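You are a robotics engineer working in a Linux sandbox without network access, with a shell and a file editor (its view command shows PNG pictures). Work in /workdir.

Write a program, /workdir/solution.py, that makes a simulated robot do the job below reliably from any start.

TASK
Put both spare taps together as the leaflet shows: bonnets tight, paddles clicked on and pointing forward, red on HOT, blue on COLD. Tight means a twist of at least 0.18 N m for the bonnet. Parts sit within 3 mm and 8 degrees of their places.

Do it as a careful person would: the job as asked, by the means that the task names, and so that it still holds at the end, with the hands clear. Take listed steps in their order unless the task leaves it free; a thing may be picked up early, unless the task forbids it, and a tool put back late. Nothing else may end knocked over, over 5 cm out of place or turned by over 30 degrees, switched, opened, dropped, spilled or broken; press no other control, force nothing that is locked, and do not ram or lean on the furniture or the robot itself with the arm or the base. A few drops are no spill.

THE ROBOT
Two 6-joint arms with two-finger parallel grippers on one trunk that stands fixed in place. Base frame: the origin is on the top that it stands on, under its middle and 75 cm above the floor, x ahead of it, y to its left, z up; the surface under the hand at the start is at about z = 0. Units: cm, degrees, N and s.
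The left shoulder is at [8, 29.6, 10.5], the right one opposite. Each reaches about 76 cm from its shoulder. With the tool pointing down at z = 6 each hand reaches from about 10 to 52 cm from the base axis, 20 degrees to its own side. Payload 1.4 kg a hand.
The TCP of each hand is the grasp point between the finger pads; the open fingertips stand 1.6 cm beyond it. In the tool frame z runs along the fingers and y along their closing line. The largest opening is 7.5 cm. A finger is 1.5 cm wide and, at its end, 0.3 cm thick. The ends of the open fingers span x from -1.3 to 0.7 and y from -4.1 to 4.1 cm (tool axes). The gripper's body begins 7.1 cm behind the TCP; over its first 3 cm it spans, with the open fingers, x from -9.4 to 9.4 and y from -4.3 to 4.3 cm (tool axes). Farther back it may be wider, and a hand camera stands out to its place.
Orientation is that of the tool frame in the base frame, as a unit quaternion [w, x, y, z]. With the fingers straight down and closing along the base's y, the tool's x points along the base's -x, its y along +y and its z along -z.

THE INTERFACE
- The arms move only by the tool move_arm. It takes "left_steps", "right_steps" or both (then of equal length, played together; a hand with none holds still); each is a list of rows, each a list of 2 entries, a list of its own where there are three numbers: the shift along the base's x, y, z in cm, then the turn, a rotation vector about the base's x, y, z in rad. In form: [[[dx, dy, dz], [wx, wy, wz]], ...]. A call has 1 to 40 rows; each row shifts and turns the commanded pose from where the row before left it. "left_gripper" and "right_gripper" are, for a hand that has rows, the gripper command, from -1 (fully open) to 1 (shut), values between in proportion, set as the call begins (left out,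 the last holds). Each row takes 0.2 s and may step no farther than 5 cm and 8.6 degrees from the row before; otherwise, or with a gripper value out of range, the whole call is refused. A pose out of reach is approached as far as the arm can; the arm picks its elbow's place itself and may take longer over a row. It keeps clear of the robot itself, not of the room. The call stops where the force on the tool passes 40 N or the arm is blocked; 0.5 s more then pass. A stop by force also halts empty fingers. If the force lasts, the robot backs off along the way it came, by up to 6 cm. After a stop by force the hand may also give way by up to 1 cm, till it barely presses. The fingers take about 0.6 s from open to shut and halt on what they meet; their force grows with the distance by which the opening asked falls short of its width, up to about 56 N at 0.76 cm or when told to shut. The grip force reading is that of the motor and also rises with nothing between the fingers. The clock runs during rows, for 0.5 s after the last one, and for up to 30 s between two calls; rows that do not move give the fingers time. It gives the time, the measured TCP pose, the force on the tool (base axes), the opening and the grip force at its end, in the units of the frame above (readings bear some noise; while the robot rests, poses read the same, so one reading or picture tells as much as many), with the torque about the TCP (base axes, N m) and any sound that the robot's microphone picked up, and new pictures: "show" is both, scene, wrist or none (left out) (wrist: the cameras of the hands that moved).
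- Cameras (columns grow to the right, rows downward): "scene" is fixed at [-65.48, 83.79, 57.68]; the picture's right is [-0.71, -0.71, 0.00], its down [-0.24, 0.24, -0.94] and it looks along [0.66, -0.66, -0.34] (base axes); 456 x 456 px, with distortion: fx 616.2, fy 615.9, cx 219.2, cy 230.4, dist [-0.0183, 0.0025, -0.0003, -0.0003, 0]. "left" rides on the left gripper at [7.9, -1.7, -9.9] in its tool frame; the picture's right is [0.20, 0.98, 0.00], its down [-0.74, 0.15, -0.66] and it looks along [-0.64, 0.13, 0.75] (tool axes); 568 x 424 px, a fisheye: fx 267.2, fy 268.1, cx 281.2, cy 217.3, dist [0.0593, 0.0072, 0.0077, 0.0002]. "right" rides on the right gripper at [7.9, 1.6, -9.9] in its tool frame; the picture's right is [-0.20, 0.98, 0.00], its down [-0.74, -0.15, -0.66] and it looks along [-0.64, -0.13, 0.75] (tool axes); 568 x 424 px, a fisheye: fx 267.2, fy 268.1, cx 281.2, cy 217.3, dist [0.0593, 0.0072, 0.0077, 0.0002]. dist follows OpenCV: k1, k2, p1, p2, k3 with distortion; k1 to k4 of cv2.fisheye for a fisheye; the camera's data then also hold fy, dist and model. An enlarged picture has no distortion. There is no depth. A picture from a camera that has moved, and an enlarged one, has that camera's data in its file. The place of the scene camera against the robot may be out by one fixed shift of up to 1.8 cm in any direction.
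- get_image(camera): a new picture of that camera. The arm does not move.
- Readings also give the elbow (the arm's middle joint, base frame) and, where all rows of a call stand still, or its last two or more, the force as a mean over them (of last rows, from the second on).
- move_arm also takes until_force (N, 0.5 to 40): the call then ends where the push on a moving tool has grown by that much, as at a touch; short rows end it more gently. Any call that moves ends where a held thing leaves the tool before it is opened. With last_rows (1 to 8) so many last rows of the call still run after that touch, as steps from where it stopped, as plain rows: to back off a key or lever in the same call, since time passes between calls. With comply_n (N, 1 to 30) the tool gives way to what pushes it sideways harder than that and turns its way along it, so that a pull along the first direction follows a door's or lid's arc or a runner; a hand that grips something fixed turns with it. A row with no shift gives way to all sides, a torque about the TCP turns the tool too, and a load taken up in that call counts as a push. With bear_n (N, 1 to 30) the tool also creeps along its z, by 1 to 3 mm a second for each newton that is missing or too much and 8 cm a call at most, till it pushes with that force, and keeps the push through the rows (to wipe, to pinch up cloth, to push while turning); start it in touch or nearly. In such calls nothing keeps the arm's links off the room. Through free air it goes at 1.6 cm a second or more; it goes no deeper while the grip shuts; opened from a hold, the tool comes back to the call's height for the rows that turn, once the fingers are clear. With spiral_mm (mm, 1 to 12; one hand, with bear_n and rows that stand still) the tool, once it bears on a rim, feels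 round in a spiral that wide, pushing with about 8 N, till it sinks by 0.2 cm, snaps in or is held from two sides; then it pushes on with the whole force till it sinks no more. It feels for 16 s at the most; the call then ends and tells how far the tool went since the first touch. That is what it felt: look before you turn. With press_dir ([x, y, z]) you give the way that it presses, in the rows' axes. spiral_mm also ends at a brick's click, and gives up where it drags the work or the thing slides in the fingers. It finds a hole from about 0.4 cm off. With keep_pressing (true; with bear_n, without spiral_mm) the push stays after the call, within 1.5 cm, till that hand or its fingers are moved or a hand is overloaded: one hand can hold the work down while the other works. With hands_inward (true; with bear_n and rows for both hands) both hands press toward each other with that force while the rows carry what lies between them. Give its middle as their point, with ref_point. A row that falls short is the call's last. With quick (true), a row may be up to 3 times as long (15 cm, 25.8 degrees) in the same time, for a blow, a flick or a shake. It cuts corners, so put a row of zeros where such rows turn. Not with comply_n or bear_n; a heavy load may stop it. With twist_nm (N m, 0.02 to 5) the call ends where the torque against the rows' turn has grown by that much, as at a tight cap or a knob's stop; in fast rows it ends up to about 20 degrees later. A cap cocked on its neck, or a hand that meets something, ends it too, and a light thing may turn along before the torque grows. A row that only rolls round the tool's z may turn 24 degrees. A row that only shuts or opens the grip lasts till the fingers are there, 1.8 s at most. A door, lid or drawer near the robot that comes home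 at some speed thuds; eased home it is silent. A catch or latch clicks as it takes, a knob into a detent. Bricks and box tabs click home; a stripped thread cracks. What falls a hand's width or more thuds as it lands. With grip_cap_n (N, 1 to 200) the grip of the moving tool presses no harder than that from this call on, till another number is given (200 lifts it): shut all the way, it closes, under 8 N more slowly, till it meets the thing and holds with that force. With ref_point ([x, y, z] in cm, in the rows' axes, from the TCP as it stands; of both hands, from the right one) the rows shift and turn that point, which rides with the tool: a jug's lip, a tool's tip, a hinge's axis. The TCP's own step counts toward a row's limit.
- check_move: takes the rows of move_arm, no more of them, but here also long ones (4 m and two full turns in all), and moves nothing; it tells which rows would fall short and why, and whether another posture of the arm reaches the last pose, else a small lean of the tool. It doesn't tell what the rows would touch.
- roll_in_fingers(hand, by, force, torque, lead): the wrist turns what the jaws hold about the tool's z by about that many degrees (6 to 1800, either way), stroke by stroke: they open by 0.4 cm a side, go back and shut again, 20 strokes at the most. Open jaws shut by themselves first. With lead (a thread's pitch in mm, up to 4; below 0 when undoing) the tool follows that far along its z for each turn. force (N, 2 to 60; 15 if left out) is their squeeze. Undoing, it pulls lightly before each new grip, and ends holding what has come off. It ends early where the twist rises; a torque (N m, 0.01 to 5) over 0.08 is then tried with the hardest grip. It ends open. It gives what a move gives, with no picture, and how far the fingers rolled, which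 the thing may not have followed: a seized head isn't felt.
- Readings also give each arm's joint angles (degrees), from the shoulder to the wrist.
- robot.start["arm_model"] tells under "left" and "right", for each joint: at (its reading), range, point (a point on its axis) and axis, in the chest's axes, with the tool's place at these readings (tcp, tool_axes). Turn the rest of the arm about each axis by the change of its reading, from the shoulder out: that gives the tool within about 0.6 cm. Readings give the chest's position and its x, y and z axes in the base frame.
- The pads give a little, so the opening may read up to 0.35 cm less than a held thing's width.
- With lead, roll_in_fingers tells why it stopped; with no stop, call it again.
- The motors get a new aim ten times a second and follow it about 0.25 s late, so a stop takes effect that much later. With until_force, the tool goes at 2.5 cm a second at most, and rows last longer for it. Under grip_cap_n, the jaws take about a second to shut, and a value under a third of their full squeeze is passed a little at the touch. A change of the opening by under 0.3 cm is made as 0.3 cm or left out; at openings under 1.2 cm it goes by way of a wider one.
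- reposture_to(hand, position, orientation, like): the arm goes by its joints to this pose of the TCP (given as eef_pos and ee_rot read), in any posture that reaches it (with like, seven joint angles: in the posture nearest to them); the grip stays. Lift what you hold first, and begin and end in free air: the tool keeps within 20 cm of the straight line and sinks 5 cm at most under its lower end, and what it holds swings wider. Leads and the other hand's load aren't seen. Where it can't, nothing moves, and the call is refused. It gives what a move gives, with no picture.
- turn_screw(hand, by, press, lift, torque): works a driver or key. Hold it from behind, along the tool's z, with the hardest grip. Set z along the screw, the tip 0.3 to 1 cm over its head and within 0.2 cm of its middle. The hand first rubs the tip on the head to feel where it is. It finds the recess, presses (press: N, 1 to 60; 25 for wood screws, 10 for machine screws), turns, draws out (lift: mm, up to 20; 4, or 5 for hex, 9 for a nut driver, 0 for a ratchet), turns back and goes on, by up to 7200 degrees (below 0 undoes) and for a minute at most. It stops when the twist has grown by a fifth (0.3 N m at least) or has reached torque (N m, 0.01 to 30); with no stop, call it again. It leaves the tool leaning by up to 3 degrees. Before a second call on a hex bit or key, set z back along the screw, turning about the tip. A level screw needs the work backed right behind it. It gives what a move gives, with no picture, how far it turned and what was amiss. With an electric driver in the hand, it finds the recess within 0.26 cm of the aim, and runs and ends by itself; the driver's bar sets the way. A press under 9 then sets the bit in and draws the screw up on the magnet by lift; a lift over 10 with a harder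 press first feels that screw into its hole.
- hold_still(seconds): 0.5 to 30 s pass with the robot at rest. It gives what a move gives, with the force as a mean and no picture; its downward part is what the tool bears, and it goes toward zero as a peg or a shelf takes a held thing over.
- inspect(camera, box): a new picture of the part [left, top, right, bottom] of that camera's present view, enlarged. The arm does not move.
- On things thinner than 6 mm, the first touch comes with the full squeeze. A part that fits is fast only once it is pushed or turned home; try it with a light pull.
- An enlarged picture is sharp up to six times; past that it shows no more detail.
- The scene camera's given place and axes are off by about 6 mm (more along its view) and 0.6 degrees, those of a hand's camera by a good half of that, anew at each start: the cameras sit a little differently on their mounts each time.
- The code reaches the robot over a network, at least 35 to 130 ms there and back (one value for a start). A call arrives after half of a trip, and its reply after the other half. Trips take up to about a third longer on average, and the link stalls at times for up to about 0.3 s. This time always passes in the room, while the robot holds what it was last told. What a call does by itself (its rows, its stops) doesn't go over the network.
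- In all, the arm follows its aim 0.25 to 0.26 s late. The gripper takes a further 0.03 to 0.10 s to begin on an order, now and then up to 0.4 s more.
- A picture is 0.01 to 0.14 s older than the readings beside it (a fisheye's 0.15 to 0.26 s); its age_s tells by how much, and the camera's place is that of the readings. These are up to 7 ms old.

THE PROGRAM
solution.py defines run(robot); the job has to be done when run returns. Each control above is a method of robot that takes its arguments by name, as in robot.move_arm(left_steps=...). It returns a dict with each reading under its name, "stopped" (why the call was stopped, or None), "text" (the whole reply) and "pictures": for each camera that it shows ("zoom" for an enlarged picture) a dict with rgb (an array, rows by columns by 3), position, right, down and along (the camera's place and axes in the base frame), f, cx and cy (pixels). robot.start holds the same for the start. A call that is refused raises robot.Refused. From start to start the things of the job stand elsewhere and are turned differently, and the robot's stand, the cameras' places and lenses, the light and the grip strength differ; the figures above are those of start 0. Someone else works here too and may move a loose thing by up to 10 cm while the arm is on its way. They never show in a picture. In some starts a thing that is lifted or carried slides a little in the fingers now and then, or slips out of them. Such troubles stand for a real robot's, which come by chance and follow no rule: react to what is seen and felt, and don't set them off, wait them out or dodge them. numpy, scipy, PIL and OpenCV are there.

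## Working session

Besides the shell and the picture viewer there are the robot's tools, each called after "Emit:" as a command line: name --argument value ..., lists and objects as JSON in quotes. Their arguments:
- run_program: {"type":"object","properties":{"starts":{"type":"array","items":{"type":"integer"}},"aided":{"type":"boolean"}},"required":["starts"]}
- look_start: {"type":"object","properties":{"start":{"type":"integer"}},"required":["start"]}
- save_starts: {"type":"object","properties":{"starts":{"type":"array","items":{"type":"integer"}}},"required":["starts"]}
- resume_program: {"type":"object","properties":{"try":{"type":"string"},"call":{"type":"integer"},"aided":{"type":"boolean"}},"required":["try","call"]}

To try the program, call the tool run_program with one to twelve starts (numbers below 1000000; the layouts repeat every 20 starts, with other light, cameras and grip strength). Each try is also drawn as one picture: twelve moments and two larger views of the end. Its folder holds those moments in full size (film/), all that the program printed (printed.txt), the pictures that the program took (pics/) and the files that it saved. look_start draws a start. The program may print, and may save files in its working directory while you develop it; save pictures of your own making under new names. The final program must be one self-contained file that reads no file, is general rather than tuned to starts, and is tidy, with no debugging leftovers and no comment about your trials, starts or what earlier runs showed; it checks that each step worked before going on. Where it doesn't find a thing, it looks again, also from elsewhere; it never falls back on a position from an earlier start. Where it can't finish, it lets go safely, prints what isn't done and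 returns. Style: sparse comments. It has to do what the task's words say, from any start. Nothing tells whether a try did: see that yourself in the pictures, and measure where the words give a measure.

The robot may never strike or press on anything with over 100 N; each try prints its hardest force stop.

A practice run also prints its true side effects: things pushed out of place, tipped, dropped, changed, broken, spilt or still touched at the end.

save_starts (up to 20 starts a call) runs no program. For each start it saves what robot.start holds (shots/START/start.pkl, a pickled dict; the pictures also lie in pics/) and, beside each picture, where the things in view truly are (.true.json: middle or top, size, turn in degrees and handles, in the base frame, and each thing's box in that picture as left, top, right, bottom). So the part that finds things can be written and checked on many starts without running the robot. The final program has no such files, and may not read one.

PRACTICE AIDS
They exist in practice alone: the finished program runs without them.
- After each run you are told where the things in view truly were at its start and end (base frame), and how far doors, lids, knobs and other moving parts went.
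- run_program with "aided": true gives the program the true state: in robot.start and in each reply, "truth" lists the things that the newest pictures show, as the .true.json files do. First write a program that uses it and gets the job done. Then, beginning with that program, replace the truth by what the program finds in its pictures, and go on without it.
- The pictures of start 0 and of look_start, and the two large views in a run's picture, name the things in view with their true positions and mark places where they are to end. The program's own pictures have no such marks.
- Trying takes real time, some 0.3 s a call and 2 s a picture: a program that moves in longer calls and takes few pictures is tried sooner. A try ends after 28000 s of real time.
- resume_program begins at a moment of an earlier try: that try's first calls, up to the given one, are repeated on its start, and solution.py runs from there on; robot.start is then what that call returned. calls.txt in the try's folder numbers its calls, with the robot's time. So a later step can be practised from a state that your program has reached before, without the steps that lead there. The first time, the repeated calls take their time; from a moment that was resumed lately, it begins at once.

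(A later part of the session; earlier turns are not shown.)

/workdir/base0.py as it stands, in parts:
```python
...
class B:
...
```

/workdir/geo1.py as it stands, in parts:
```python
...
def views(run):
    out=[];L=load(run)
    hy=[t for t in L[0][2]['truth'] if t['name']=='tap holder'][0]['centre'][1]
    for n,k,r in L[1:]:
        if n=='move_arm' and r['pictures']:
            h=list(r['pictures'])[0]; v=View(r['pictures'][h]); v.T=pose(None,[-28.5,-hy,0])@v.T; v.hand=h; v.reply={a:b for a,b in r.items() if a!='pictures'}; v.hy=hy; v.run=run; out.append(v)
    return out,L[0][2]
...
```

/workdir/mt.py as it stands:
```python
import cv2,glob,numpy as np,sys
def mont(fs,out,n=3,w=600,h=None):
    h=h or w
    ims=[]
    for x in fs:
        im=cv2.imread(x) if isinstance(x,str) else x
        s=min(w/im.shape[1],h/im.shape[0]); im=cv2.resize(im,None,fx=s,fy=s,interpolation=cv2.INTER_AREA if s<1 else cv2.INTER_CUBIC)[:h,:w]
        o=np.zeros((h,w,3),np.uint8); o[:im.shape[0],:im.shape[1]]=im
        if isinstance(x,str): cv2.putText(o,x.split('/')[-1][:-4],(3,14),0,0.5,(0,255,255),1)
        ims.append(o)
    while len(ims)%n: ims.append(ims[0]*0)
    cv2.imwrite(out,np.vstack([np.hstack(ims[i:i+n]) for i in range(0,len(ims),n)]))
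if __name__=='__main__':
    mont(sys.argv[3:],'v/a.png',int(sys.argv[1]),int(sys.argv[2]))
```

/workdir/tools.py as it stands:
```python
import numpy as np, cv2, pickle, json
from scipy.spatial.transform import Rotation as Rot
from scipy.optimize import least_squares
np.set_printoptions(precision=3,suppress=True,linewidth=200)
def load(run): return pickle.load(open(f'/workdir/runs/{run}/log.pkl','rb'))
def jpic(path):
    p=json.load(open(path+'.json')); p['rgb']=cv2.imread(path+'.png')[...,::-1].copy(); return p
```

```bash
mkdir -p /workdir/src; cd /workdir; cat > src/a_geom.py <<'E'
"""Puts the two spare taps together: cups, stems, springs, bonnets, paddles. Units: cm, N, rad."""
import itertools

import cv2
import numpy as np
from scipy.spatial import ConvexHull
from scipy.spatial.transform import Rotation

DEG = np.pi / 180
UP = np.array([0.0, 0.0, 1.0])
DOWN = np.diag([-1.0, 1.0, -1.0])
SIDE = {"left": 1, "right": -1}


class Trouble(Exception):
    """A step did not work; it may be tried again."""


# ---------------------------------------------------------------- geometry

def norm(v):
    return np.linalg.norm(v, axis=-1)


def unit(v):
    v = np.asarray(v, float)
    return v / np.maximum(norm(v), 1e-12)[..., None]


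def wrap(a):
    return (a + np.pi) % (2 * np.pi) - np.pi


def turn(w):
    return cv2.Rodrigues(np.array(w, float))[0]


def rotvec(R):
    return Rotation.from_matrix(R).as_rotvec()


def pose(R=None, p=(0, 0, 0)):
    T = np.eye(4)
    if R is not None:
        T[:3, :3] = R
    T[:3, 3] = p
    return T


def inv(T):
    return pose(T[:3, :3].T, -T[:3, :3].T @ T[:3, 3])


def apply(T, P):
    return np.asarray(P, float) @ T[:3, :3].T + T[:3, 3]


def shifted(T, d):
    return pose(T[:3, :3], T[:3, 3] + d)


def nudged(T, x):
    return T @ pose(turn(x[3:]), x[:3])


def gap(A, B):
    """The x for which nudged(A, x) is B."""
    D = inv(A) @ B
    return np.r_[D[:3, 3], rotvec(D[:3, :3])]


def heading(v):
    return np.arctan2(v[1], v[0])


def angle(a, b):
    return np.arccos(np.clip(unit(a) @ unit(b), -1, 1))


def align(a, b):
    """The smallest rotation that takes direction a to b."""
    return turn(unit(np.cross(a, b)) * angle(a, b))


def hull(points):
    """A convex solid as rows of face planes."""
    return np.unique(np.round(ConvexHull(points).equations, 6), axis=0)


def box(x0, x1, y0, y1, z0, z1):
    return hull(list(itertools.product((x0, x1), (y0, y1), (z0, z1))))


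def cylinder(r, z0, z1, x=0.0, y=0.0):
    a = np.arange(20) * np.pi / 10
    wall = np.c_[np.cos(a), np.sin(a), 0 * a, -r * 0.99 - x * np.cos(a) - y * np.sin(a)]
    return np.vstack([wall, [0, 0, 1, -z1], [0, 0, -1, z0]])


def placed(T, solids):
    back = inv(T)
    return [s @ back for s in solids]


def clearance(points, solids):
    return min(((points @ s[:, :3].T + s[:, 3]).max(1).min() for s in solids), default=99.0)


def hidden(points, eye, solids, grow):
    """Which points have a solid, grown by a margin, between them and the eye."""
    out = np.zeros(len(points), bool)
    for s in solids:
        a = points @ s[:, :3].T + s[:, 3] - grow
        b = s[:, :3] @ eye + s[:, 3] - grow
        t = a / np.where(np.abs(a - b) < 1e-9, 1e-9, a - b)
        out |= np.where(b <= a, t, 0).max(1).clip(0) < np.where(b > a, t, 1).min(1).clip(None, 1)
    return out

E
cat > src/b_shapes.py <<'E'

# ---------------------------------------------------------------- shapes
# An edge sample is a row of point, tangent and kind. Except for ANY, the side
# that is brighter, redder or bluer lies to the left of the tangent.

LIGHT, RED, BLUE, ANY = range(4)


def line(a, b, n, kind=ANY):
    a, b = np.array(a, float), np.array(b, float)
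    t = 0.04 + 0.92 * (np.arange(n) + 0.5) / n
    return np.c_[a + t[:, None] * (b - a), np.tile(unit(b - a), (n, 1)), np.full(n, kind)]


def chain(corners, step, kind=ANY):
    corners = np.array(corners, float)
    return np.vstack([line(a, b, int(norm(b - a) / step) + 1, kind) for a, b in zip(corners, corners[1:])])


def rectangle(x0, x1, y0, y1, z, step, kind):
    return chain([(x0, y0, z), (x1, y0, z), (x1, y1, z), (x0, y1, z), (x0, y0, z)], step, kind)


def ring(r, z, step=0.12, kind=ANY, way=1):
    n = int(2 * np.pi * r / step)
    a = np.arange(n) * 2 * np.pi / n
    c, s = np.cos(a), np.sin(a)
    return np.c_[r * c, r * s, z + 0 * a, -way * s, way * c, 0 * a, np.full(n, kind)]


def moved(T, edges):
    return np.c_[apply(T, edges[:, :3]), edges[:, 3:6] @ T[:3, :3].T, edges[:, 6]]


class Shape:
    """Fixed edges, round walls (radius, foot, top) about z, and further solids."""

    def __init__(self, edges, walls=(), solids=()):
        self.fixed = np.vstack(edges)
        self.walls = walls
        self.solids = [cylinder(*w) for w in walls] + list(solids)

    def edges(self, eye):
        found = [self.fixed]
        far = np.hypot(eye[0], eye[1])
        for r, z0, z1 in self.walls:
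            if far > 1.5 * r:
                for a in heading(eye) + np.array([1, -1]) * np.arccos(r / far):
                    x, y = r * np.cos(a), r * np.sin(a)
                    found.append(chain([(x, y, z0), (x, y, z1)], 0.12))
        found = np.vstack(found)
        return found[~hidden(found[:, :3], eye, self.solids, -0.025)]


def round_shape(rings, walls):
    return Shape([ring(*r) for r in rings], walls)


BOARD_TOP = 0.5
RIM = 7.12
TAPS = {"HOT": np.array([-0.215, 5.0, 0]), "COLD": np.array([-0.215, -5.0, 0])}
HOLDER_SOLIDS = [box(-5, 5, -10, 10, 0, 1.7), box(2.9, 3.8, -8.5, 8.5, 0, 5.85)] + [
    solid for x, y, _ in TAPS.values()
    for solid in (cylinder(1.35, 4.2, RIM, x, y), cylinder(1.65, 5.75, 6.05, x, y),
                  cylinder(0.55, 2.6, 4.2, x, y), box(x, 3, y - 0.7, y + 0.7, 4.2, 5.6))]
LABELS = np.vstack([rectangle(-4.586, -2.757, 2.188, 7.802, 1.66, 0.35, RED),
                    rectangle(-4.586, -2.757, -7.802, -2.188, 1.66, 0.35, BLUE),
                    line((3.737, -8, 5.8), (3.737, 8, 5.8), 30, LIGHT)])
BOARD = np.vstack([rectangle(-12.45, 12.45, 28.885, -28.885, BOARD_TOP, 0.9, LIGHT),
                   rectangle(-12.067, -10.844, -6.023, 6.023, BOARD_TOP, 0.6, LIGHT)])
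BORE = ring(0.992, 7.046, 0.2, LIGHT, -1)

FINGER = np.array([(0.70, 0.30, 1.35), (0.74, 0.757, -1.31), (0.78, 2.22, -4.85),
                   (0.65, 0.0, 1.45), (-0.58, -0.035, 1.26), (-4.31, 0.15, -3.06)])
FINGER_PARTS = [
    [(0.66, 0, 1.55), (0.68, 0.28, 1.55), (-0.56, 0, 1.55), (-0.56, 0.28, 1.55),
     (0.74, 0.03, -1.3), (0.74, 0.76, -1.3), (-2.85, 0.08, -1.3), (-2.85, 0.6, -1.3)],
    [(0.74, 0.03, -1.3), (0.74, 0.76, -1.3), (-2.85, 0.08, -1.3), (-2.85, 0.6, -1.3),
     (0.78, 0.2, -4.85), (0.78, 2.22, -4.85), (-6.2, 0.2, -4.85), (-6.2, 1.2, -4.85)],
    [(0.8, 0.2, -4.85), (0.8, 2.3, -4.85), (-6.2, 0.2, -4.0), (-9.4, 0.2, -4.85), (-9.4, 0.8, -4.85),
     (0.8, 0.2, -7.1), (0.8, 2.3, -7.1), (-9.4, 0.2, -6), (-9.4, 0.8, -6)]]
FINGER_SOLIDS = {s: [hull(np.array(p) * [1, s, 1]) for p in FINGER_PARTS] for s in (1, -1)}
PALM = box(-9.4, 1.1, -4.5, 4.5, -10, -5.8)


def hand_solids(opening):
    return [PALM] + [solid for s in (1, -1) for solid in placed(pose(p=(0, s * opening / 2, 0)), FINGER_SOLIDS[s])]


def finger_outline(opening):
    """The outline of the open fingers as the hand's own camera sees it."""
    found = []
    for s in (1, -1):
        tip, kink, root, pad, heel, back = (FINGER + [0, opening / 2, 0]) * [1, s, 1]
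        for corners in ((tip, kink, root), (back, heel, pad)):
            found.append(chain(corners[::s], 0.12, LIGHT))
        found.append(line(*[pad + [0, s * 0.02, 0], pad + [0, s * 0.08, 0]][::s], 4, LIGHT))
    return Shape(found)

E
cat > src/c_vision.py <<'E'

# ---------------------------------------------------------------- vision

class View:
    """A picture, its lens, the camera's pose T, and the solids that block its sight."""

    def __init__(self, picture, T, blocks=()):
        self.rgb = np.ascontiguousarray(picture["rgb"])
        self.size = np.array(self.rgb.shape[1::-1])
        self.f = np.array([picture["f"], picture.get("fy", picture["f"])])
        self.c = np.array([picture["cx"], picture["cy"]])
        self.fisheye = picture.get("model") == "fisheye"
        self.k = np.array(picture.get("dist", np.zeros(4)), float)
        self.T = T
        self.blocks = list(blocks)
        self.cache = {}

    @property
    def eye(self):
        return self.T[:3, 3]

    def bend(self, t):
        k, s = self.k, t * t
        if self.fisheye:
            return 1 + s * (k[0] + s * (k[1] + s * (k[2] + s * k[3])))
        return 1 + s * (k[0] + s * k[1])

    def project(self, P):
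        V = (np.asarray(P, float) - self.eye) @ self.T[:3, :3]
        r = np.hypot(V[..., 0], V[..., 1]) + 1e-9
        t = np.arctan2(r, V[..., 2]).clip(0, 1.5)
        if not self.fisheye:
            t = np.tan(t)
        return V[..., :2] * (t * self.bend(t) / r)[..., None] * self.f + self.c

    def ray(self, uv):
        m = (np.asarray(uv, float) - self.c) / self.f
        t = r = norm(m) + 1e-9
        for _ in range(10):
            t = r / self.bend(t)
        if not self.fisheye:
            t = np.arctan(t)
        return np.concatenate([m * (np.sin(t) / r)[..., None], np.cos(t)[..., None]], -1) @ self.T[:3, :3].T

    def on_plane(self, uv, z):
        d = self.ray(uv)
        return self.eye + d * ((z - self.eye[2]) / np.minimum(d[..., 2], -1e-3))[..., None]

    def inside(self, uv, margin=4):
        ok = np.all((uv > margin) & (uv < self.size - 1 - margin), -1)
        return ok & (norm(uv - self.c) < 1.13 * self.f[0] - margin) if self.fisheye else ok

    def scale(self, P):
        """Pixels per cm at a point."""
        side = unit(np.cross(P - self.eye, self.T[:3, 1])) * 0.1
        return 10 * norm(self.project(P + side) - self.project(P))

    def smooth(self, sigma):
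        if sigma not in self.cache:
            self.cache[sigma] = cv2.GaussianBlur(self.rgb.astype(np.float32), (0, 0), sigma)
        return self.cache[sigma]

    def sample(self, uv, sigma, image=None):
        uv = np.asarray(uv, np.float32)
        flat = uv.reshape(-1, uv.shape[-2], 2)
        image = self.smooth(sigma) if image is None else image
        got = cv2.remap(image, flat, None, cv2.INTER_LINEAR, borderMode=cv2.BORDER_REPLICATE)
        return got.reshape(uv.shape[:-1] + (-1,))

    def grain(self, sigma):
        """Edge direction as a double angle, of length near 1 on an edge and near 0 elsewhere."""
        if ("grain", sigma) not in self.cache:
            gx, gy = (cv2.Sobel(self.smooth(sigma), -1, i, 1 - i, scale=0.125) for i in (1, 0))
            xx, yy, xy = (gx * gx).mean(2), (gy * gy).mean(2), (gx * gy).mean(2)
            floor = 6 * np.median(xx + yy) + (0.7 / sigma) ** 2
            self.cache["grain", sigma] = np.dstack([xx - yy, 2 * xy]) / (xx + yy + floor)[..., None]
        return self.cache["grain", sigma]

    def outline(self, shape, T, blocks=()):
        """The edge samples of a shape at pose T that this picture shows, with pixels and normals."""
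        edges = shape.edges(apply(inv(T), self.eye))
        world = moved(T, edges)
        uv = self.project(world[:, :3])
        t = unit(self.project(world[:, :3] + 0.01 * world[:, 3:6]) - uv)
        ok = self.inside(uv)
        ok[ok] = ~hidden(world[ok, :3], self.eye, self.blocks + list(blocks), 0.06)
        return edges[ok], uv[ok], np.c_[t[ok, 1], -t[ok, 0]]

    def snap(self, kinds, uv, n, reach):
        """Offsets along the normals to the nearest good edges, and where there is one."""
        s = np.arange(-reach - 1.5, reach + 1.51, 0.5)
        along = uv[:, None] + s[:, None] * n[:, None]
        t = (n[:, ::-1] * [1, -1])[:, None] * (1 if self.fisheye else 2)
        rgb = sum(self.sample(along + k * t, 0.7 if self.fisheye else 0.9) for k in (-1, 0, 1)) / 3
        d = (rgb[:, 3:] - rgb[:, :-3]) / 1.5
        mixes = np.array([[1 / 3, 1 / 3, 1 / 3], [1, -0.5, -0.5], [-0.5, -0.5, 1], [0, 0, 0]])
        g = np.where((kinds == ANY)[:, None], norm(d) / 3 ** 0.5, np.einsum("isc,ic->is", d, mixes[kinds.astype(int)]))
        s = s[1:-2] + 0.25
        peak = (g[:, 1:-1] >= g[:, 2:]) & (g[:, 1:-1] > g[:, :-2]) & (g[:, 1:-1] > 1.3)
        merit = peak * np.sqrt(g[:, 1:-1].clip(0)) * np.exp(-0.5 * (s[1:-1] / (0.6 * reach)) ** 2)
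        i, rows = merit.argmax(1) + 1, np.arange(len(uv))
        a, b, c = g[rows, i - 1], g[rows, i], g[rows, i + 1]
        return s[i] + 0.25 * (a - c) / np.minimum(a - 2 * b + c, -1e-6), peak.any(1)

    def support(self, shape, T, blocks=(), sigma=1.0):
        """How well the picture's edges follow the shape's: up to 1."""
        _, uv, n = self.outline(shape, T, blocks)
        if len(uv) < 12:
            return 0.0
        grain = self.sample(uv, sigma, self.grain(sigma))
        return float(np.mean(grain[:, 0] * (n[:, 0] ** 2 - n[:, 1] ** 2) + grain[:, 1] * 2 * n[:, 0] * n[:, 1]))

    def slide(self, shape, T, reach, blocks=(), sigma=1.5):
        """The best shift in the picture, up to reach pixels, of a shape's outline, and its support."""
        _, uv, n = self.outline(shape, T, blocks)
        if len(uv) < 12:
            return np.zeros(2), 0.0
        reach, step = int(reach), max(1, int(sigma))
        key = ("padded", sigma, reach)
        if key not in self.cache:
            self.cache[key] = [np.pad(c, reach) for c in cv2.split(self.grain(sigma))]
        cos, sin = self.cache[key]
        skip = len(uv) // 160 + 1
        total = 0
        for (u, v), (a, b) in zip(np.round(uv[::skip]).astype(int), n[::skip].astype(np.float32)):
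            cut = np.s_[v:v + 2 * reach + 1:step, u:u + 2 * reach + 1:step]
            total = total + cos[cut] * (a * a - b * b) + sin[cut] * (2 * a * b)
        v, u = np.unravel_index(total.argmax(), total.shape)
        return np.array([u, v]) * step - reach, float(total.max() / len(uv[::skip]))


def fit(views, shape, T, spread, reaches, blocks=(), prior=None):
    """Draws a shape onto the edges in the views. spread is the doubt in the prior pose, in the shape's axes.

    Gives the pose and the information matrix of the edges.
    """
    prior = T if prior is None else prior
    weight = np.diag(1 / np.square(spread)) if np.ndim(spread) == 1 else np.linalg.inv(spread)
    info = np.zeros((6, 6))
    for reach in reaches:
        pairs = []
        for view in views:
            edges, uv, n = view.outline(shape, T, blocks)
            if len(uv) > 5:
                d, ok = view.snap(edges[:, 6], uv, n, reach)
                pairs.append((view, edges[ok, :3], (uv + d[:, None] * n)[ok], n[ok]))
        if not pairs:
            break

        def misses(at):
            return np.concatenate([((v.project(apply(at, P)) - uv) * n).sum(1) for v, P, uv, n in pairs])

        base = misses(T)
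        J = np.array([misses(nudged(T, d * 1e-4)) - base for d in np.eye(6)]).T / 1e-4
        x, off = np.zeros(6), gap(prior, T)
        noise = 0.8 if views[0].fisheye else 2.0
        for _ in range(6):
            w = 1 / (1 + ((base + J @ x) / max(noise / 2.5, reach / 4)) ** 2) / noise ** 2
            info = J.T @ (w[:, None] * J)
            x = -np.linalg.solve(info + weight, J.T @ (w * base) + weight @ off)
        T = nudged(T, x)
    return T, info


def find_labels(view, centre, span):
    """Looks for the HOT and COLD labels round a place. Gives their match (up to 1) and the holder's pose."""
    step = 0.25
    xs, ys = (np.arange(c - s, c + s, step) for c, s in zip(centre, np.add(span, 11)))
    points = np.dstack([*np.meshgrid(xs, ys, indexing="ij"), np.full((len(xs), len(ys)), 1.66)])
    uv = view.project(points)
    rgb = view.sample(uv, 0.7) * view.inside(uv)[..., None]
    tint = (rgb - rgb.mean(2, keepdims=True)) / (rgb.mean(2, keepdims=True) + 15)
    red, blue = (np.clip((c - 0.05) / 0.25, 0, 1).astype(np.float32) for c in (tint[..., 0], tint[..., 2] - 0.12))
    a, b = np.meshgrid(*[np.arange(-11, 11, step)] * 2, indexing="ij")
    best = (0.0, None)
    for yaw in np.arange(-30, 31, 3) * DEG:
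        x, y = np.cos(yaw) * a + np.sin(yaw) * b, np.cos(yaw) * b - np.sin(yaw) * a
        matches = []
        for image, s in ((red, 1), (blue, -1)):
            out = np.maximum(np.abs(x + 3.67) - 0.92, np.abs(y - 5 * s) - 2.8)
            core, rim = out < 0, (out > 0.3) & (out < 1.2)
            matches.append(cv2.matchTemplate(image, (core / core.sum() - rim / rim.sum()).astype(np.float32), cv2.TM_CCORR))
        match = np.sqrt(matches[0].clip(0) * matches[1].clip(0))
        if match.max() > best[0]:
            i, j = np.unravel_index(match.argmax(), match.shape)
            best = (float(match.max()), pose(turn(yaw * UP), (xs[i] + 11, ys[j] + 11, 0)))
    return best

E
cat > src/d_arm.py <<'E'

# ---------------------------------------------------------------- arms

JOINTS = [0, 1, 3, 4, 5, 6]
# An arm's unknowns: joint offsets, their slopes, sag at shoulder and elbow, and the camera's mount.
ARM_DOUBT = np.r_[np.full(6, 2.0 * DEG), np.full(6, 0.007), 0.1 * DEG, 0.35 * DEG, np.full(3, 0.4), np.full(3, 0.4 * DEG)]
PLAY = np.r_[np.full(3, 0.06), np.full(3, 0.15 * DEG)]


def tool_turn(yaw, pitch=0.0):
    """Fingers down, their backs toward yaw; a positive pitch lowers the camera's side."""
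    return turn(yaw * UP) @ turn([0, -pitch, 0]) @ DOWN


def yaw_of(T):
    return wrap(heading(T[:3, 1]) - np.pi / 2)


class Arm:
    """One arm: its joint model, corrected by the unknowns x, and its moves in true coordinates."""

    def __init__(self, link, name):
        self.link, self.name, self.side = link, name, SIDE[name]
        model, chest = link.last["arm_model"][name], np.array(link.last["chest position"])
        self.at = np.array(model["at"])[JOINTS] * DEG
        self.range = np.array(model["range"])[JOINTS] * DEG
        self.points = np.array(model["point"])[JOINTS] + chest
        self.axes = unit(np.array(model["axis"])[JOINTS])
        self.tool = pose(turn(rotvec(np.array(model["tool_axes"]).T)), model["tcp"] + chest)
        self.base = self.points[0] * [1, 1, 0]
        along = unit([-0.6435, 0.1315 * self.side, 0.754])
        down = unit(np.cross(along, [0.2003 * self.side, 0.9797, 0]))
        self.drawn_mount = pose(np.array([np.cross(down, along), down, along]).T, (7.9, -1.645 * self.side, -9.95))
        self.lens = link.last["pictures"][name]
        self.x = np.zeros(len(ARM_DOUBT))
        self.x[13] = 0.5 * DEG
        self.held = None

    def chain(self, q):
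        T, axes, points = np.eye(4), [], []
        for a, p, d in zip(self.axes, self.points, q - self.at):
            axes.append(T[:3, :3] @ a)
            points.append(T[:3, :3] @ p + T[:3, 3])
            R = turn(a * d)
            T = T @ pose(R, p - R @ p)
        return T @ self.tool, np.array(axes), np.array(points)

    def true_joints(self, q, x):
        T, axes, points = self.chain(q)
        masses = np.array([1.2, 1.0, 0.5, 0.8])
        middles = np.array([points[1:3].mean(0), points[2:4].mean(0), points[4], apply(T, (0, 0, -10))])
        load = [masses[j - 1:] @ np.cross(middles[j - 1:] - points[j], -0.0981 * UP) @ axes[j] for j in (1, 2)]
        sag = np.r_[0, x[12] * (load[0] - 5), x[13] * (load[1] - 4.5), 0, 0, 0]
        return q + x[:6] + x[6:12] * (q - [0.5, 0.2, 1.6, 1.2, 1.57, 0.3]) + sag

    def true_pose(self, q, read, x=None):
        x = self.x if x is None else x
        return self.chain(self.true_joints(q, x))[0] @ inv(self.chain(q)[0]) @ read

    def mount(self, x=None):
        return nudged(self.drawn_mount, (self.x if x is None else x)[14:])

    def solve(self, T, margin=2 * DEG):
        """The joint readings at which the tool truly stands at T, or None."""
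        wrist = apply(T, (-4.4, 0, -16.6)) - self.base
        if not 8 < np.hypot(*wrist[:2]) < 58:
            return None
        swing = heading(wrist)
        q = np.array([swing * self.axes[0, 2], 0.3, 1.5, 1.1, np.pi / 2, self.side * wrap(yaw_of(T) - swing)])
        for _ in range(25):
            now, axes, points = self.chain(q)
            miss = np.r_[T[:3, 3] - now[:3, 3], 20 * cv2.Rodrigues(T[:3, :3] @ now[:3, :3].T)[0].ravel()]
            if np.abs(miss).max() < 0.002:
                read = q - (self.true_joints(q, self.x) - q)
                read -= self.true_joints(read, self.x) - q
                return read if np.all((read > self.range[:, 0] + margin) & (read < self.range[:, 1] - margin)) else None
            J = np.vstack([np.cross(axes, now[:3, 3] - points).T, 20 * axes.T])
            step = np.linalg.solve(J.T @ J + 0.05 * np.eye(6), J.T @ miss)
            q = q + step * min(1, 0.5 / np.abs(step).max())
        return None

    def reading(self, key):
        return self.link.last[f"{self.name}_{key}"]

    @property
    def joints(self):
        return np.array(self.reading("joint angles"))[JOINTS] * DEG

    @property
    def read_pose(self):
        return pose(Rotation.from_quat(np.roll(self.reading("ee_rot"), -1)).as_matrix(), self.reading("eef_pos"))

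    @property
    def pose(self):
        return self.true_pose(self.joints, self.read_pose)

    @property
    def opening(self):
        return self.reading("opening")

    def rows(self, path):
        rows, before = [], self.read_pose
        for T in path:
            q = self.solve(T, margin=0.0)
            if q is None:
                raise Trouble(f"the {self.name} arm cannot reach {np.round(T[:3, 3], 1)}")
            after = self.chain(q)[0]
            shift, spin = after[:3, 3] - before[:3, 3], rotvec(after[:3, :3] @ before[:3, :3].T)
            n = int(max(norm(shift) / 4.5, norm(spin) / (8.3 * DEG))) + 1
            rows += [[(shift / n).tolist(), (spin / n).tolist()]] * n
            before = after
        return rows

    def play(self, rows, opening=None, rest=0, **options):
        rows = rows + [[[0, 0, 0], [0, 0, 0]]] * rest
        if opening is not None:
            options[f"{self.name}_gripper"] = float(np.clip(1 - opening / 3.75, -1, 1))
        for i in range(0, len(rows), 40):
            reply = self.link.call("move_arm", **{f"{self.name}_steps": rows[i:i + 40]}, **options)
            if reply["stopped"]:
                break
        return reply

    def line(self, goal, step=1.5):
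        start = self.pose
        d, w = goal[:3, 3] - start[:3, 3], rotvec(goal[:3, :3] @ start[:3, :3].T)
        n = int(max(norm(d) / step, norm(w) / (6 * DEG))) + 1
        return [pose(turn(w * t) @ start[:3, :3], start[:3, 3] + d * t) for t in np.arange(1, n + 1) / n]

    def polar(self, T):
        """A pose as swing, radius and height about the arm's base, yaw against the swing, and lean."""
        p = T[:3, 3] - self.base
        lean = rotvec(T[:3, :3] @ tool_turn(yaw_of(T)).T) @ turn(yaw_of(T) * UP)
        return np.r_[heading(p), np.hypot(*p[:2]), p[2], wrap(yaw_of(T) - heading(p)), lean]

    def unpolar(self, c):
        R = turn((c[0] + c[3]) * UP) @ turn(c[4:]) @ DOWN
        return pose(R, self.base + [c[1] * np.cos(c[0]), c[1] * np.sin(c[0]), c[2]])

    def arc(self, start, goal):
        a, b = self.polar(start), self.polar(goal)
        d = b - a
        span = np.hypot(norm(d[1:3]), d[0] * max(a[1], b[1]))
        n = int(max(span / 2.2, (abs(d[0] + d[3]) + norm(d[4:])) / (5.2 * DEG))) + 1
        return [self.unpolar(a + d * t * t * (3 - 2 * t)) for t in np.arange(1, n + 1) / n]

    def move(self, path, **options):
        reply = self.play(self.rows(path), **options)
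        if reply["stopped"] and not {"until_force", "twist_nm"} & set(options):
            raise Trouble(f"the {self.name} arm was stopped: {reply['stopped']}")
        return reply

    def settle(self, goal, within=0.04, tries=4):
        """Steps toward a pose till the fingertips rest there."""
        for _ in range(tries):
            miss = gap(goal, self.pose)
            if norm(miss[:2]) < within and abs(miss[2]) < 2 * within and norm(miss[3:]) < 0.8 * DEG:
                break
            self.move(self.line(goal))

    def grip(self, opening, force=None):
        options = {} if force is None else {"grip_cap_n": force}
        return self.play([], opening=opening, rest=4 if force is None else 7, **options)

    def view(self, picture, T=None):
        T = self.pose if T is None else T
        return View(picture, T @ self.mount(), placed(T, hand_solids(self.opening)))

    def look(self):
        return self.view(self.link.call("get_image", camera=self.name)["pictures"][self.name])

    def zoom(self, point, radius):
        """An enlarged view of what lies within a radius of a point."""
        wide = self.view(self.lens)
        half = min(max(44.0, radius * wide.scale(point)), 200.0)
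        u, v = np.clip(wide.project(point), half, wide.size - half)
        frame = [int(u - half), int(v - half), int(u + half), int(v + half)]
        return self.view(self.link.call("inspect", camera=self.name, box=frame)["pictures"]["zoom"])


class Link:
    """The robot with its latest readings."""

    def __init__(self, robot):
        self.robot, self.last = robot, dict(robot.start)

    def call(self, name, **arguments):
        try:
            reply = getattr(self.robot, name)(**arguments)
        except self.robot.Refused as refusal:
            raise Trouble(f"{name} was refused: {refusal}") from None
        if name != "check_move":
            self.last.update(reply)
        return reply


class Calibration:
    """A Kalman filter over both arms' unknowns and the holder's place (x, y, yaw)."""

    def __init__(self, arms):
        self.arms = arms
        self.place = np.zeros(3)
        self.P = np.diag(np.r_[ARM_DOUBT, ARM_DOUBT, 3.0, 3.0, 0.2] ** 2)

    @property
    def holder(self):
        return pose(turn(self.place[2] * UP), (*self.place[:2], 0))

    def span(self, arm):
        n = len(ARM_DOUBT)
        return np.r_[np.arange(n) + n * self.arms.index(arm), np.arange(3) + 2 * n]

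    def linearize(self, arm, model):
        x = np.r_[arm.x, self.place]
        T = model(x)
        H = np.zeros((6, len(self.P)))
        H[:, self.span(arm)] = np.array([gap(T, model(x + d * 1e-5)) for d in np.eye(len(x))]).T / 1e-5
        return T, H

    def update(self, H, miss, info, slack):
        info = np.linalg.solve(np.eye(6) + info @ slack, info)
        gain = self.P @ H.T @ np.linalg.solve(np.eye(6) + info @ H @ self.P @ H.T, info)
        step = gain @ miss
        self.P = self.P - gain @ H @ self.P
        self.P = (self.P + self.P.T) / 2
        for arm in self.arms:
            arm.x = arm.x + step[self.span(arm)[:-3]]
        self.place = self.place + step[-3:]

    def see_fingers(self, arm, views):
        """Finds the camera's mount from the outline of the open fingers."""
        _, H = self.linearize(arm, lambda x: inv(arm.mount(x[:-3])))
        shape, T = finger_outline(arm.opening), np.eye(4)
        for view in views:
            view.T, view.blocks = arm.mount(), []
        wide, *close = views
        tries = [shifted(T, d * unit(-wide.eye)) for d in (-0.8, -0.4, 0, 0.4, 0.8)]
        (shift, _), T = max(((wide.slide(shape, t, 24), t) for t in tries), key=lambda pair: pair[0][1])
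        aim = wide.ray(wide.project(T[:3, 3]) + shift)
        T = pose(p=wide.eye + aim * norm(T[:3, 3] - wide.eye))
        spread = ARM_DOUBT[14:] * [2, 2, 2, 1, 1, 1]
        T, info = fit([wide], shape, T, spread, (8, 5, 3, 2), prior=np.eye(4))
        if close:
            T, info = fit(close, shape, T, spread, (12, 8, 5, 4), prior=np.eye(4))
        support = min(view.support(shape, T, sigma=1.5) for view in close or [wide])
        if support > 0.4:
            self.update(H, gap(np.eye(4), T), info, np.diag(np.r_[np.full(3, 0.01), np.full(3, 0.3 * DEG)] ** 2))
        return support

    def see_holder(self, arm, view, shape, blocks=(), guess=None):
        """Fits the holder in a wide view and learns from it. Gives its pose there, or None."""
        q, read = arm.joints, arm.read_pose

        def model(x):
            holder = pose(turn(x[-1] * UP), (x[-3], x[-2], 0))
            return inv(arm.true_pose(q, read, x[:-3]) @ arm.mount(x[:-3])) @ holder

        expected, H = self.linearize(arm, model)
        expected = view.T @ expected
        lever = inv(expected) @ arm.pose
        R, p = lever[:3, :3], lever[:3, 3]
        carry = np.block([[R, np.cross(p, R.T).T], [np.zeros((3, 3)), R]])
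        slack = carry @ np.diag(PLAY ** 2) @ carry.T
        doubt = H @ self.P @ H.T + slack
        reaches = (5, 3, 2, 2) if guess is None else (12, 10, 8, 6, 4, 3, 2, 2)
        T, info = fit([view], shape, expected if guess is None else guess, 4 * doubt, reaches, blocks, expected)
        if view.support(shape, T, blocks) < 0.55:
            return None
        seen = inv(view.T) @ T
        for _ in range(1 if guess is None else 3):
            saved = self.P, self.place, [a.x for a in self.arms]
            self.update(H, gap(inv(view.T) @ expected, seen), info, slack)
        view.T = arm.pose @ arm.mount()
        return view.T @ seen

E
python3 - <<'E'
s=open('/workdir/src/d_arm.py').read()
s=s.replace("""        for _ in range(1 if guess is None else 3):
            saved = self.P, self.place, [a.x for a in self.arms]
            self.update(H, gap(inv(view.T) @ expected, seen), info, slack)
""","""        self.update(H, gap(expected, T), info, slack)
""")
open('/workdir/src/d_arm.py','w').write(s)
E
cat > lib.py <<'E'
from tools import *
import glob
for f in sorted(glob.glob('/workdir/src/[a-z]_*.py')): exec(compile(open(f).read(),f,'exec'))
from mt import mont
def overlay(v,items,k=1,gam=.7):
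    im=(255*(v.rgb[...,::-1]/255.)**gam).astype(np.uint8)
    im=cv2.resize(im,None,fx=k,fy=k,interpolation=cv2.INTER_CUBIC) if k!=1 else im.copy()
    for it in items:
        shape,T=it[:2]; _,uv,n=v.outline(shape,T,*it[2:])
        for p in uv: cv2.circle(im,tuple(np.round(((p+.5)*k-.5)*16).astype(int)),12,(0,255,255),-1,cv2.LINE_AA,4)
    return im
class FakeRobot:
    def __init__(s,start): s.start=start
E
cat > t3.py <<'E'
from lib import *
import time
for run in ('005_start0','005_start1'):
    L=load(run); link=Link(FakeRobot(L[0][2])); arms=[Arm(link,h) for h in SIDE]; cal=Calibration(arms)
    shape=Shape([LABELS,BOARD]+[moved(pose(p=t),BORE) for t in TAPS.values()],solids=HOLDER_SOLIDS[1:])
    for a in arms: print(cal.see_fingers(a,[a.view(a.lens)]),a.x[14:])
    n={a:0 for a in arms}; first=True
    for nm,k,r in L[1:]:
        link.last.update(r)
        if nm!='move_arm' or not r['pictures']: continue
        h=list(r['pictures'])[0]; a=arms[h=='right']; v=a.view(r['pictures'][h]); g=None; t0=time.time()
        if n[a]<2:
            m,g=find_labels(v,(28,0),(8,25)); print('match',m,g[:3,3],time.time()-t0)
            if first: cal.place=np.r_[g[:2,3],0]; first=False
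        n[a]+=1; before=inv(v.T)@cal.holder; tool=inv(a.mount())
        T=cal.see_holder(a,v,shape,guess=g)
        if T is None: print('fail'); continue
        e=gap(inv(before)@tool,inv(inv(v.T)@T)@tool)
        if n[a]<8 or n[a]%6==0: print(h,n[a],round(v.support(shape,T),2),e[:3]*10,e[3:]/DEG,cal.place,round(time.time()-t0,2))
    T=a.pose; print(a.solve(T)-a.joints, arms[0].solve(arms[0].pose)-arms[0].joints)
E
python3 t3.py
```

```text
0.7405612323134048 [ 0.01  -0.016  0.282 -0.003 -0.     0.001]
0.7871682184490244 [ 0.032  0.057 -0.611 -0.003  0.002  0.002]
match 0.6451466083526611 [28.25  0.5   0.  ] 0.05727529525756836
left 1 0.89 [ -0.835 -12.183   1.68 ] [-2.957 -1.169  0.197] [28.321  2.462 -0.002] 0.13
match 0.72739177942276 [28.5   2.25  0.  ] 0.050805091857910156
left 2 0.9 [ 1.382 -2.104  1.98 ] [-0.201  0.427  0.021] [28.637  2.395  0.008] 0.13
left 3 0.87 [-0.899 -1.222  0.398] [-0.026 -0.312  0.097] [28.445  2.356  0.007] 0.06
left 4 0.88 [-1.01   0.694 -2.543] [ 0.213 -0.217  0.152] [28.458  2.461  0.009] 0.06
left 5 0.9 [-1.962  0.56  -0.033] [-0.153 -0.141 -0.188] [28.107  2.188 -0.002] 0.06
left 6 0.89 [-0.955  0.836 -0.009] [-0.272 -0.274  0.076] [27.998  2.124 -0.007] 0.06
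left 7 0.87 [ 0.103 -0.447  0.122] [ 0.107 -0.057 -0.022] [28.073  2.194 -0.005] 0.06
left 12 0.9 [-1.331  0.46  -0.311] [ 0.029 -0.021 -0.198] [27.981  2.125 -0.006] 0.06
left 18 0.87 [ 0.323 -0.271 -0.19 ] [-0.2   -0.153  0.109] [28.233  2.466  0.006] 0.06
left 24 0.9 [-0.189 -0.881  0.572] [-0.398  0.067  0.226] [28.197  2.476  0.005] 0.07
match 0.70184326171875 [28.25  1.25  0.  ] 0.05242300033569336
right 1 0.89 [ 7.723  5.394 -0.192] [-1.983  0.094  0.504] [28.548  2.755  0.018] 0.13
match 0.7544028162956238 [28.5   2.75  0.  ] 0.0523381233215332
right 2 0.91 [-0.678 -0.032  0.007] [0.237 0.247 0.136] [28.586  2.777  0.019] 0.13
right 3 0.94 [ 0.876 -0.035  0.661] [-0.154  0.051 -0.308] [28.653  2.818  0.021] 0.06
right 4 0.9 [-0.902  0.21  -0.802] [0.187 0.018 0.033] [28.667  2.812  0.022] 0.07
right 5 0.87 [-0.702  3.345  0.313] [-0.623 -0.199 -0.17 ] [28.515  2.642  0.016] 0.06
right 6 0.92 [ 0.767  1.091 -0.41 ] [-0.175  0.17  -0.058] [28.538  2.658  0.017] 0.06
right 7 0.95 [-0.091 -0.427 -0.226] [-0.126  0.035  0.102] [28.543  2.661  0.017] 0.07
right 12 0.92 [-0.782  0.412  1.103] [ 0.497  0.148 -0.114] [28.526  2.613  0.016] 0.07
right 18 0.91 [-0.254 -0.594 -0.107] [ 0.007 -0.023  0.11 ] [28.46   2.547  0.014] 0.07
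right 24 0.87 [ 0.014 -0.241 -0.591] [0.17  0.083 0.132] [28.483  2.55   0.014] 0.06
[-0.     0.    -0.001  0.    -0.     0.   ] [-0.001  0.001 -0.     0.    -0.002 -0.001]
0.7846962505883391 [-0.214  0.357 -0.592 -0.005 -0.     0.001]
0.7858687578548484 [ 0.267 -0.173  0.115 -0.003 -0.001 -0.   ]
match 0.7351198196411133 [28.25  1.25  0.  ] 0.09615731239318848
left 1 0.88 [-1.147 -4.143  2.155] [-1.875  0.126  2.158] [28.202  2.038  0.034] 0.21
match 0.721095621585846 [28.5  2.   0. ] 0.07372689247131348
left 2 0.9 [ 1.341 -2.17  -0.345] [-0.585  0.537 -0.165] [28.168  2.431  0.004] 0.18
left 3 0.89 [-0.086 -0.346  0.206] [ 0.014 -0.045 -0.091] [28.145  2.453  0.004] 0.09
left 4 0.91 [ 0.012  0.14  -0.349] [-0.209 -0.019  0.276] [28.083  2.448  0.   ] 0.11
left 5 0.9 [-0.624 -0.732  0.316] [ 0.227 -0.002  0.126] [28.101  2.543  0.003] 0.1
left 6 0.89 [-1.037  0.132 -0.799] [ 0.158  0.013 -0.153] [27.97   2.453  0.   ] 0.09
left 7 0.89 [-0.779 -0.912  0.235] [ 0.262 -0.127  0.19 ] [27.953  2.556  0.001] 0.09
left 12 0.91 [-0.122  0.541  0.419] [-0.048  0.143 -0.137] [28.171  2.614  0.008] 0.09
left 18 0.88 [ 0.411 -0.304 -0.977] [-0.099 -0.383 -0.121] [28.107  2.57   0.009] 0.09
left 24 0.91 [ 0.669 -0.198  0.027] [-0.204  0.162 -0.107] [28.067  2.566  0.007] 0.11
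match 0.7403536438941956 [28.25  2.25  0.  ] 0.08663272857666016
right 1 0.93 [3.963 5.599 4.174] [ 1.325 -1.716 -2.76 ] [27.807  2.352 -0.003] 0.2
match 0.7649156451225281 [27.75  2.5   0.  ] 0.07248187065124512
right 2 0.92 [-0.173  0.078  1.358] [ 0.576  0.036 -0.168] [27.928  2.427  0.002] 0.2
right 3 0.96 [ 2.447  1.315 -0.636] [-0.41  -0.418  0.318] [28.111  2.508  0.008] 0.1
right 4 0.89 [ 0.346  1.145 -2.028] [ 0.219 -0.179 -0.422] [28.095  2.486  0.007] 0.09
right 5 0.95 [0.877 0.514 0.297] [-0.311 -0.1    0.295] [28.126  2.484  0.008] 0.09
right 6 0.93 [-1.868 -0.08  -0.592] [-0.034 -0.356 -0.368] [28.209  2.525  0.011] 0.1
right 7 0.93 [ 1.036  1.558 -0.33 ] [-0.249  0.035  0.021] [28.225  2.51   0.011] 0.1
right 12 0.91 [-2.374 -1.321 -0.568] [ 0.351  0.015 -0.062] [28.296  2.406  0.013] 0.09
right 18 0.87 [0.639 1.341 0.619] [ 0.394  0.168 -0.543] [28.287  2.255  0.012] 0.1
right 24 0.95 [ 0.804  1.165 -0.415] [-0.215 -0.061 -0.432] [28.328  2.202  0.012] 0.09
[-0.     0.003 -0.002  0.001 -0.002 -0.001] [-0.002  0.     0.    -0.    -0.001 -0.002]
```

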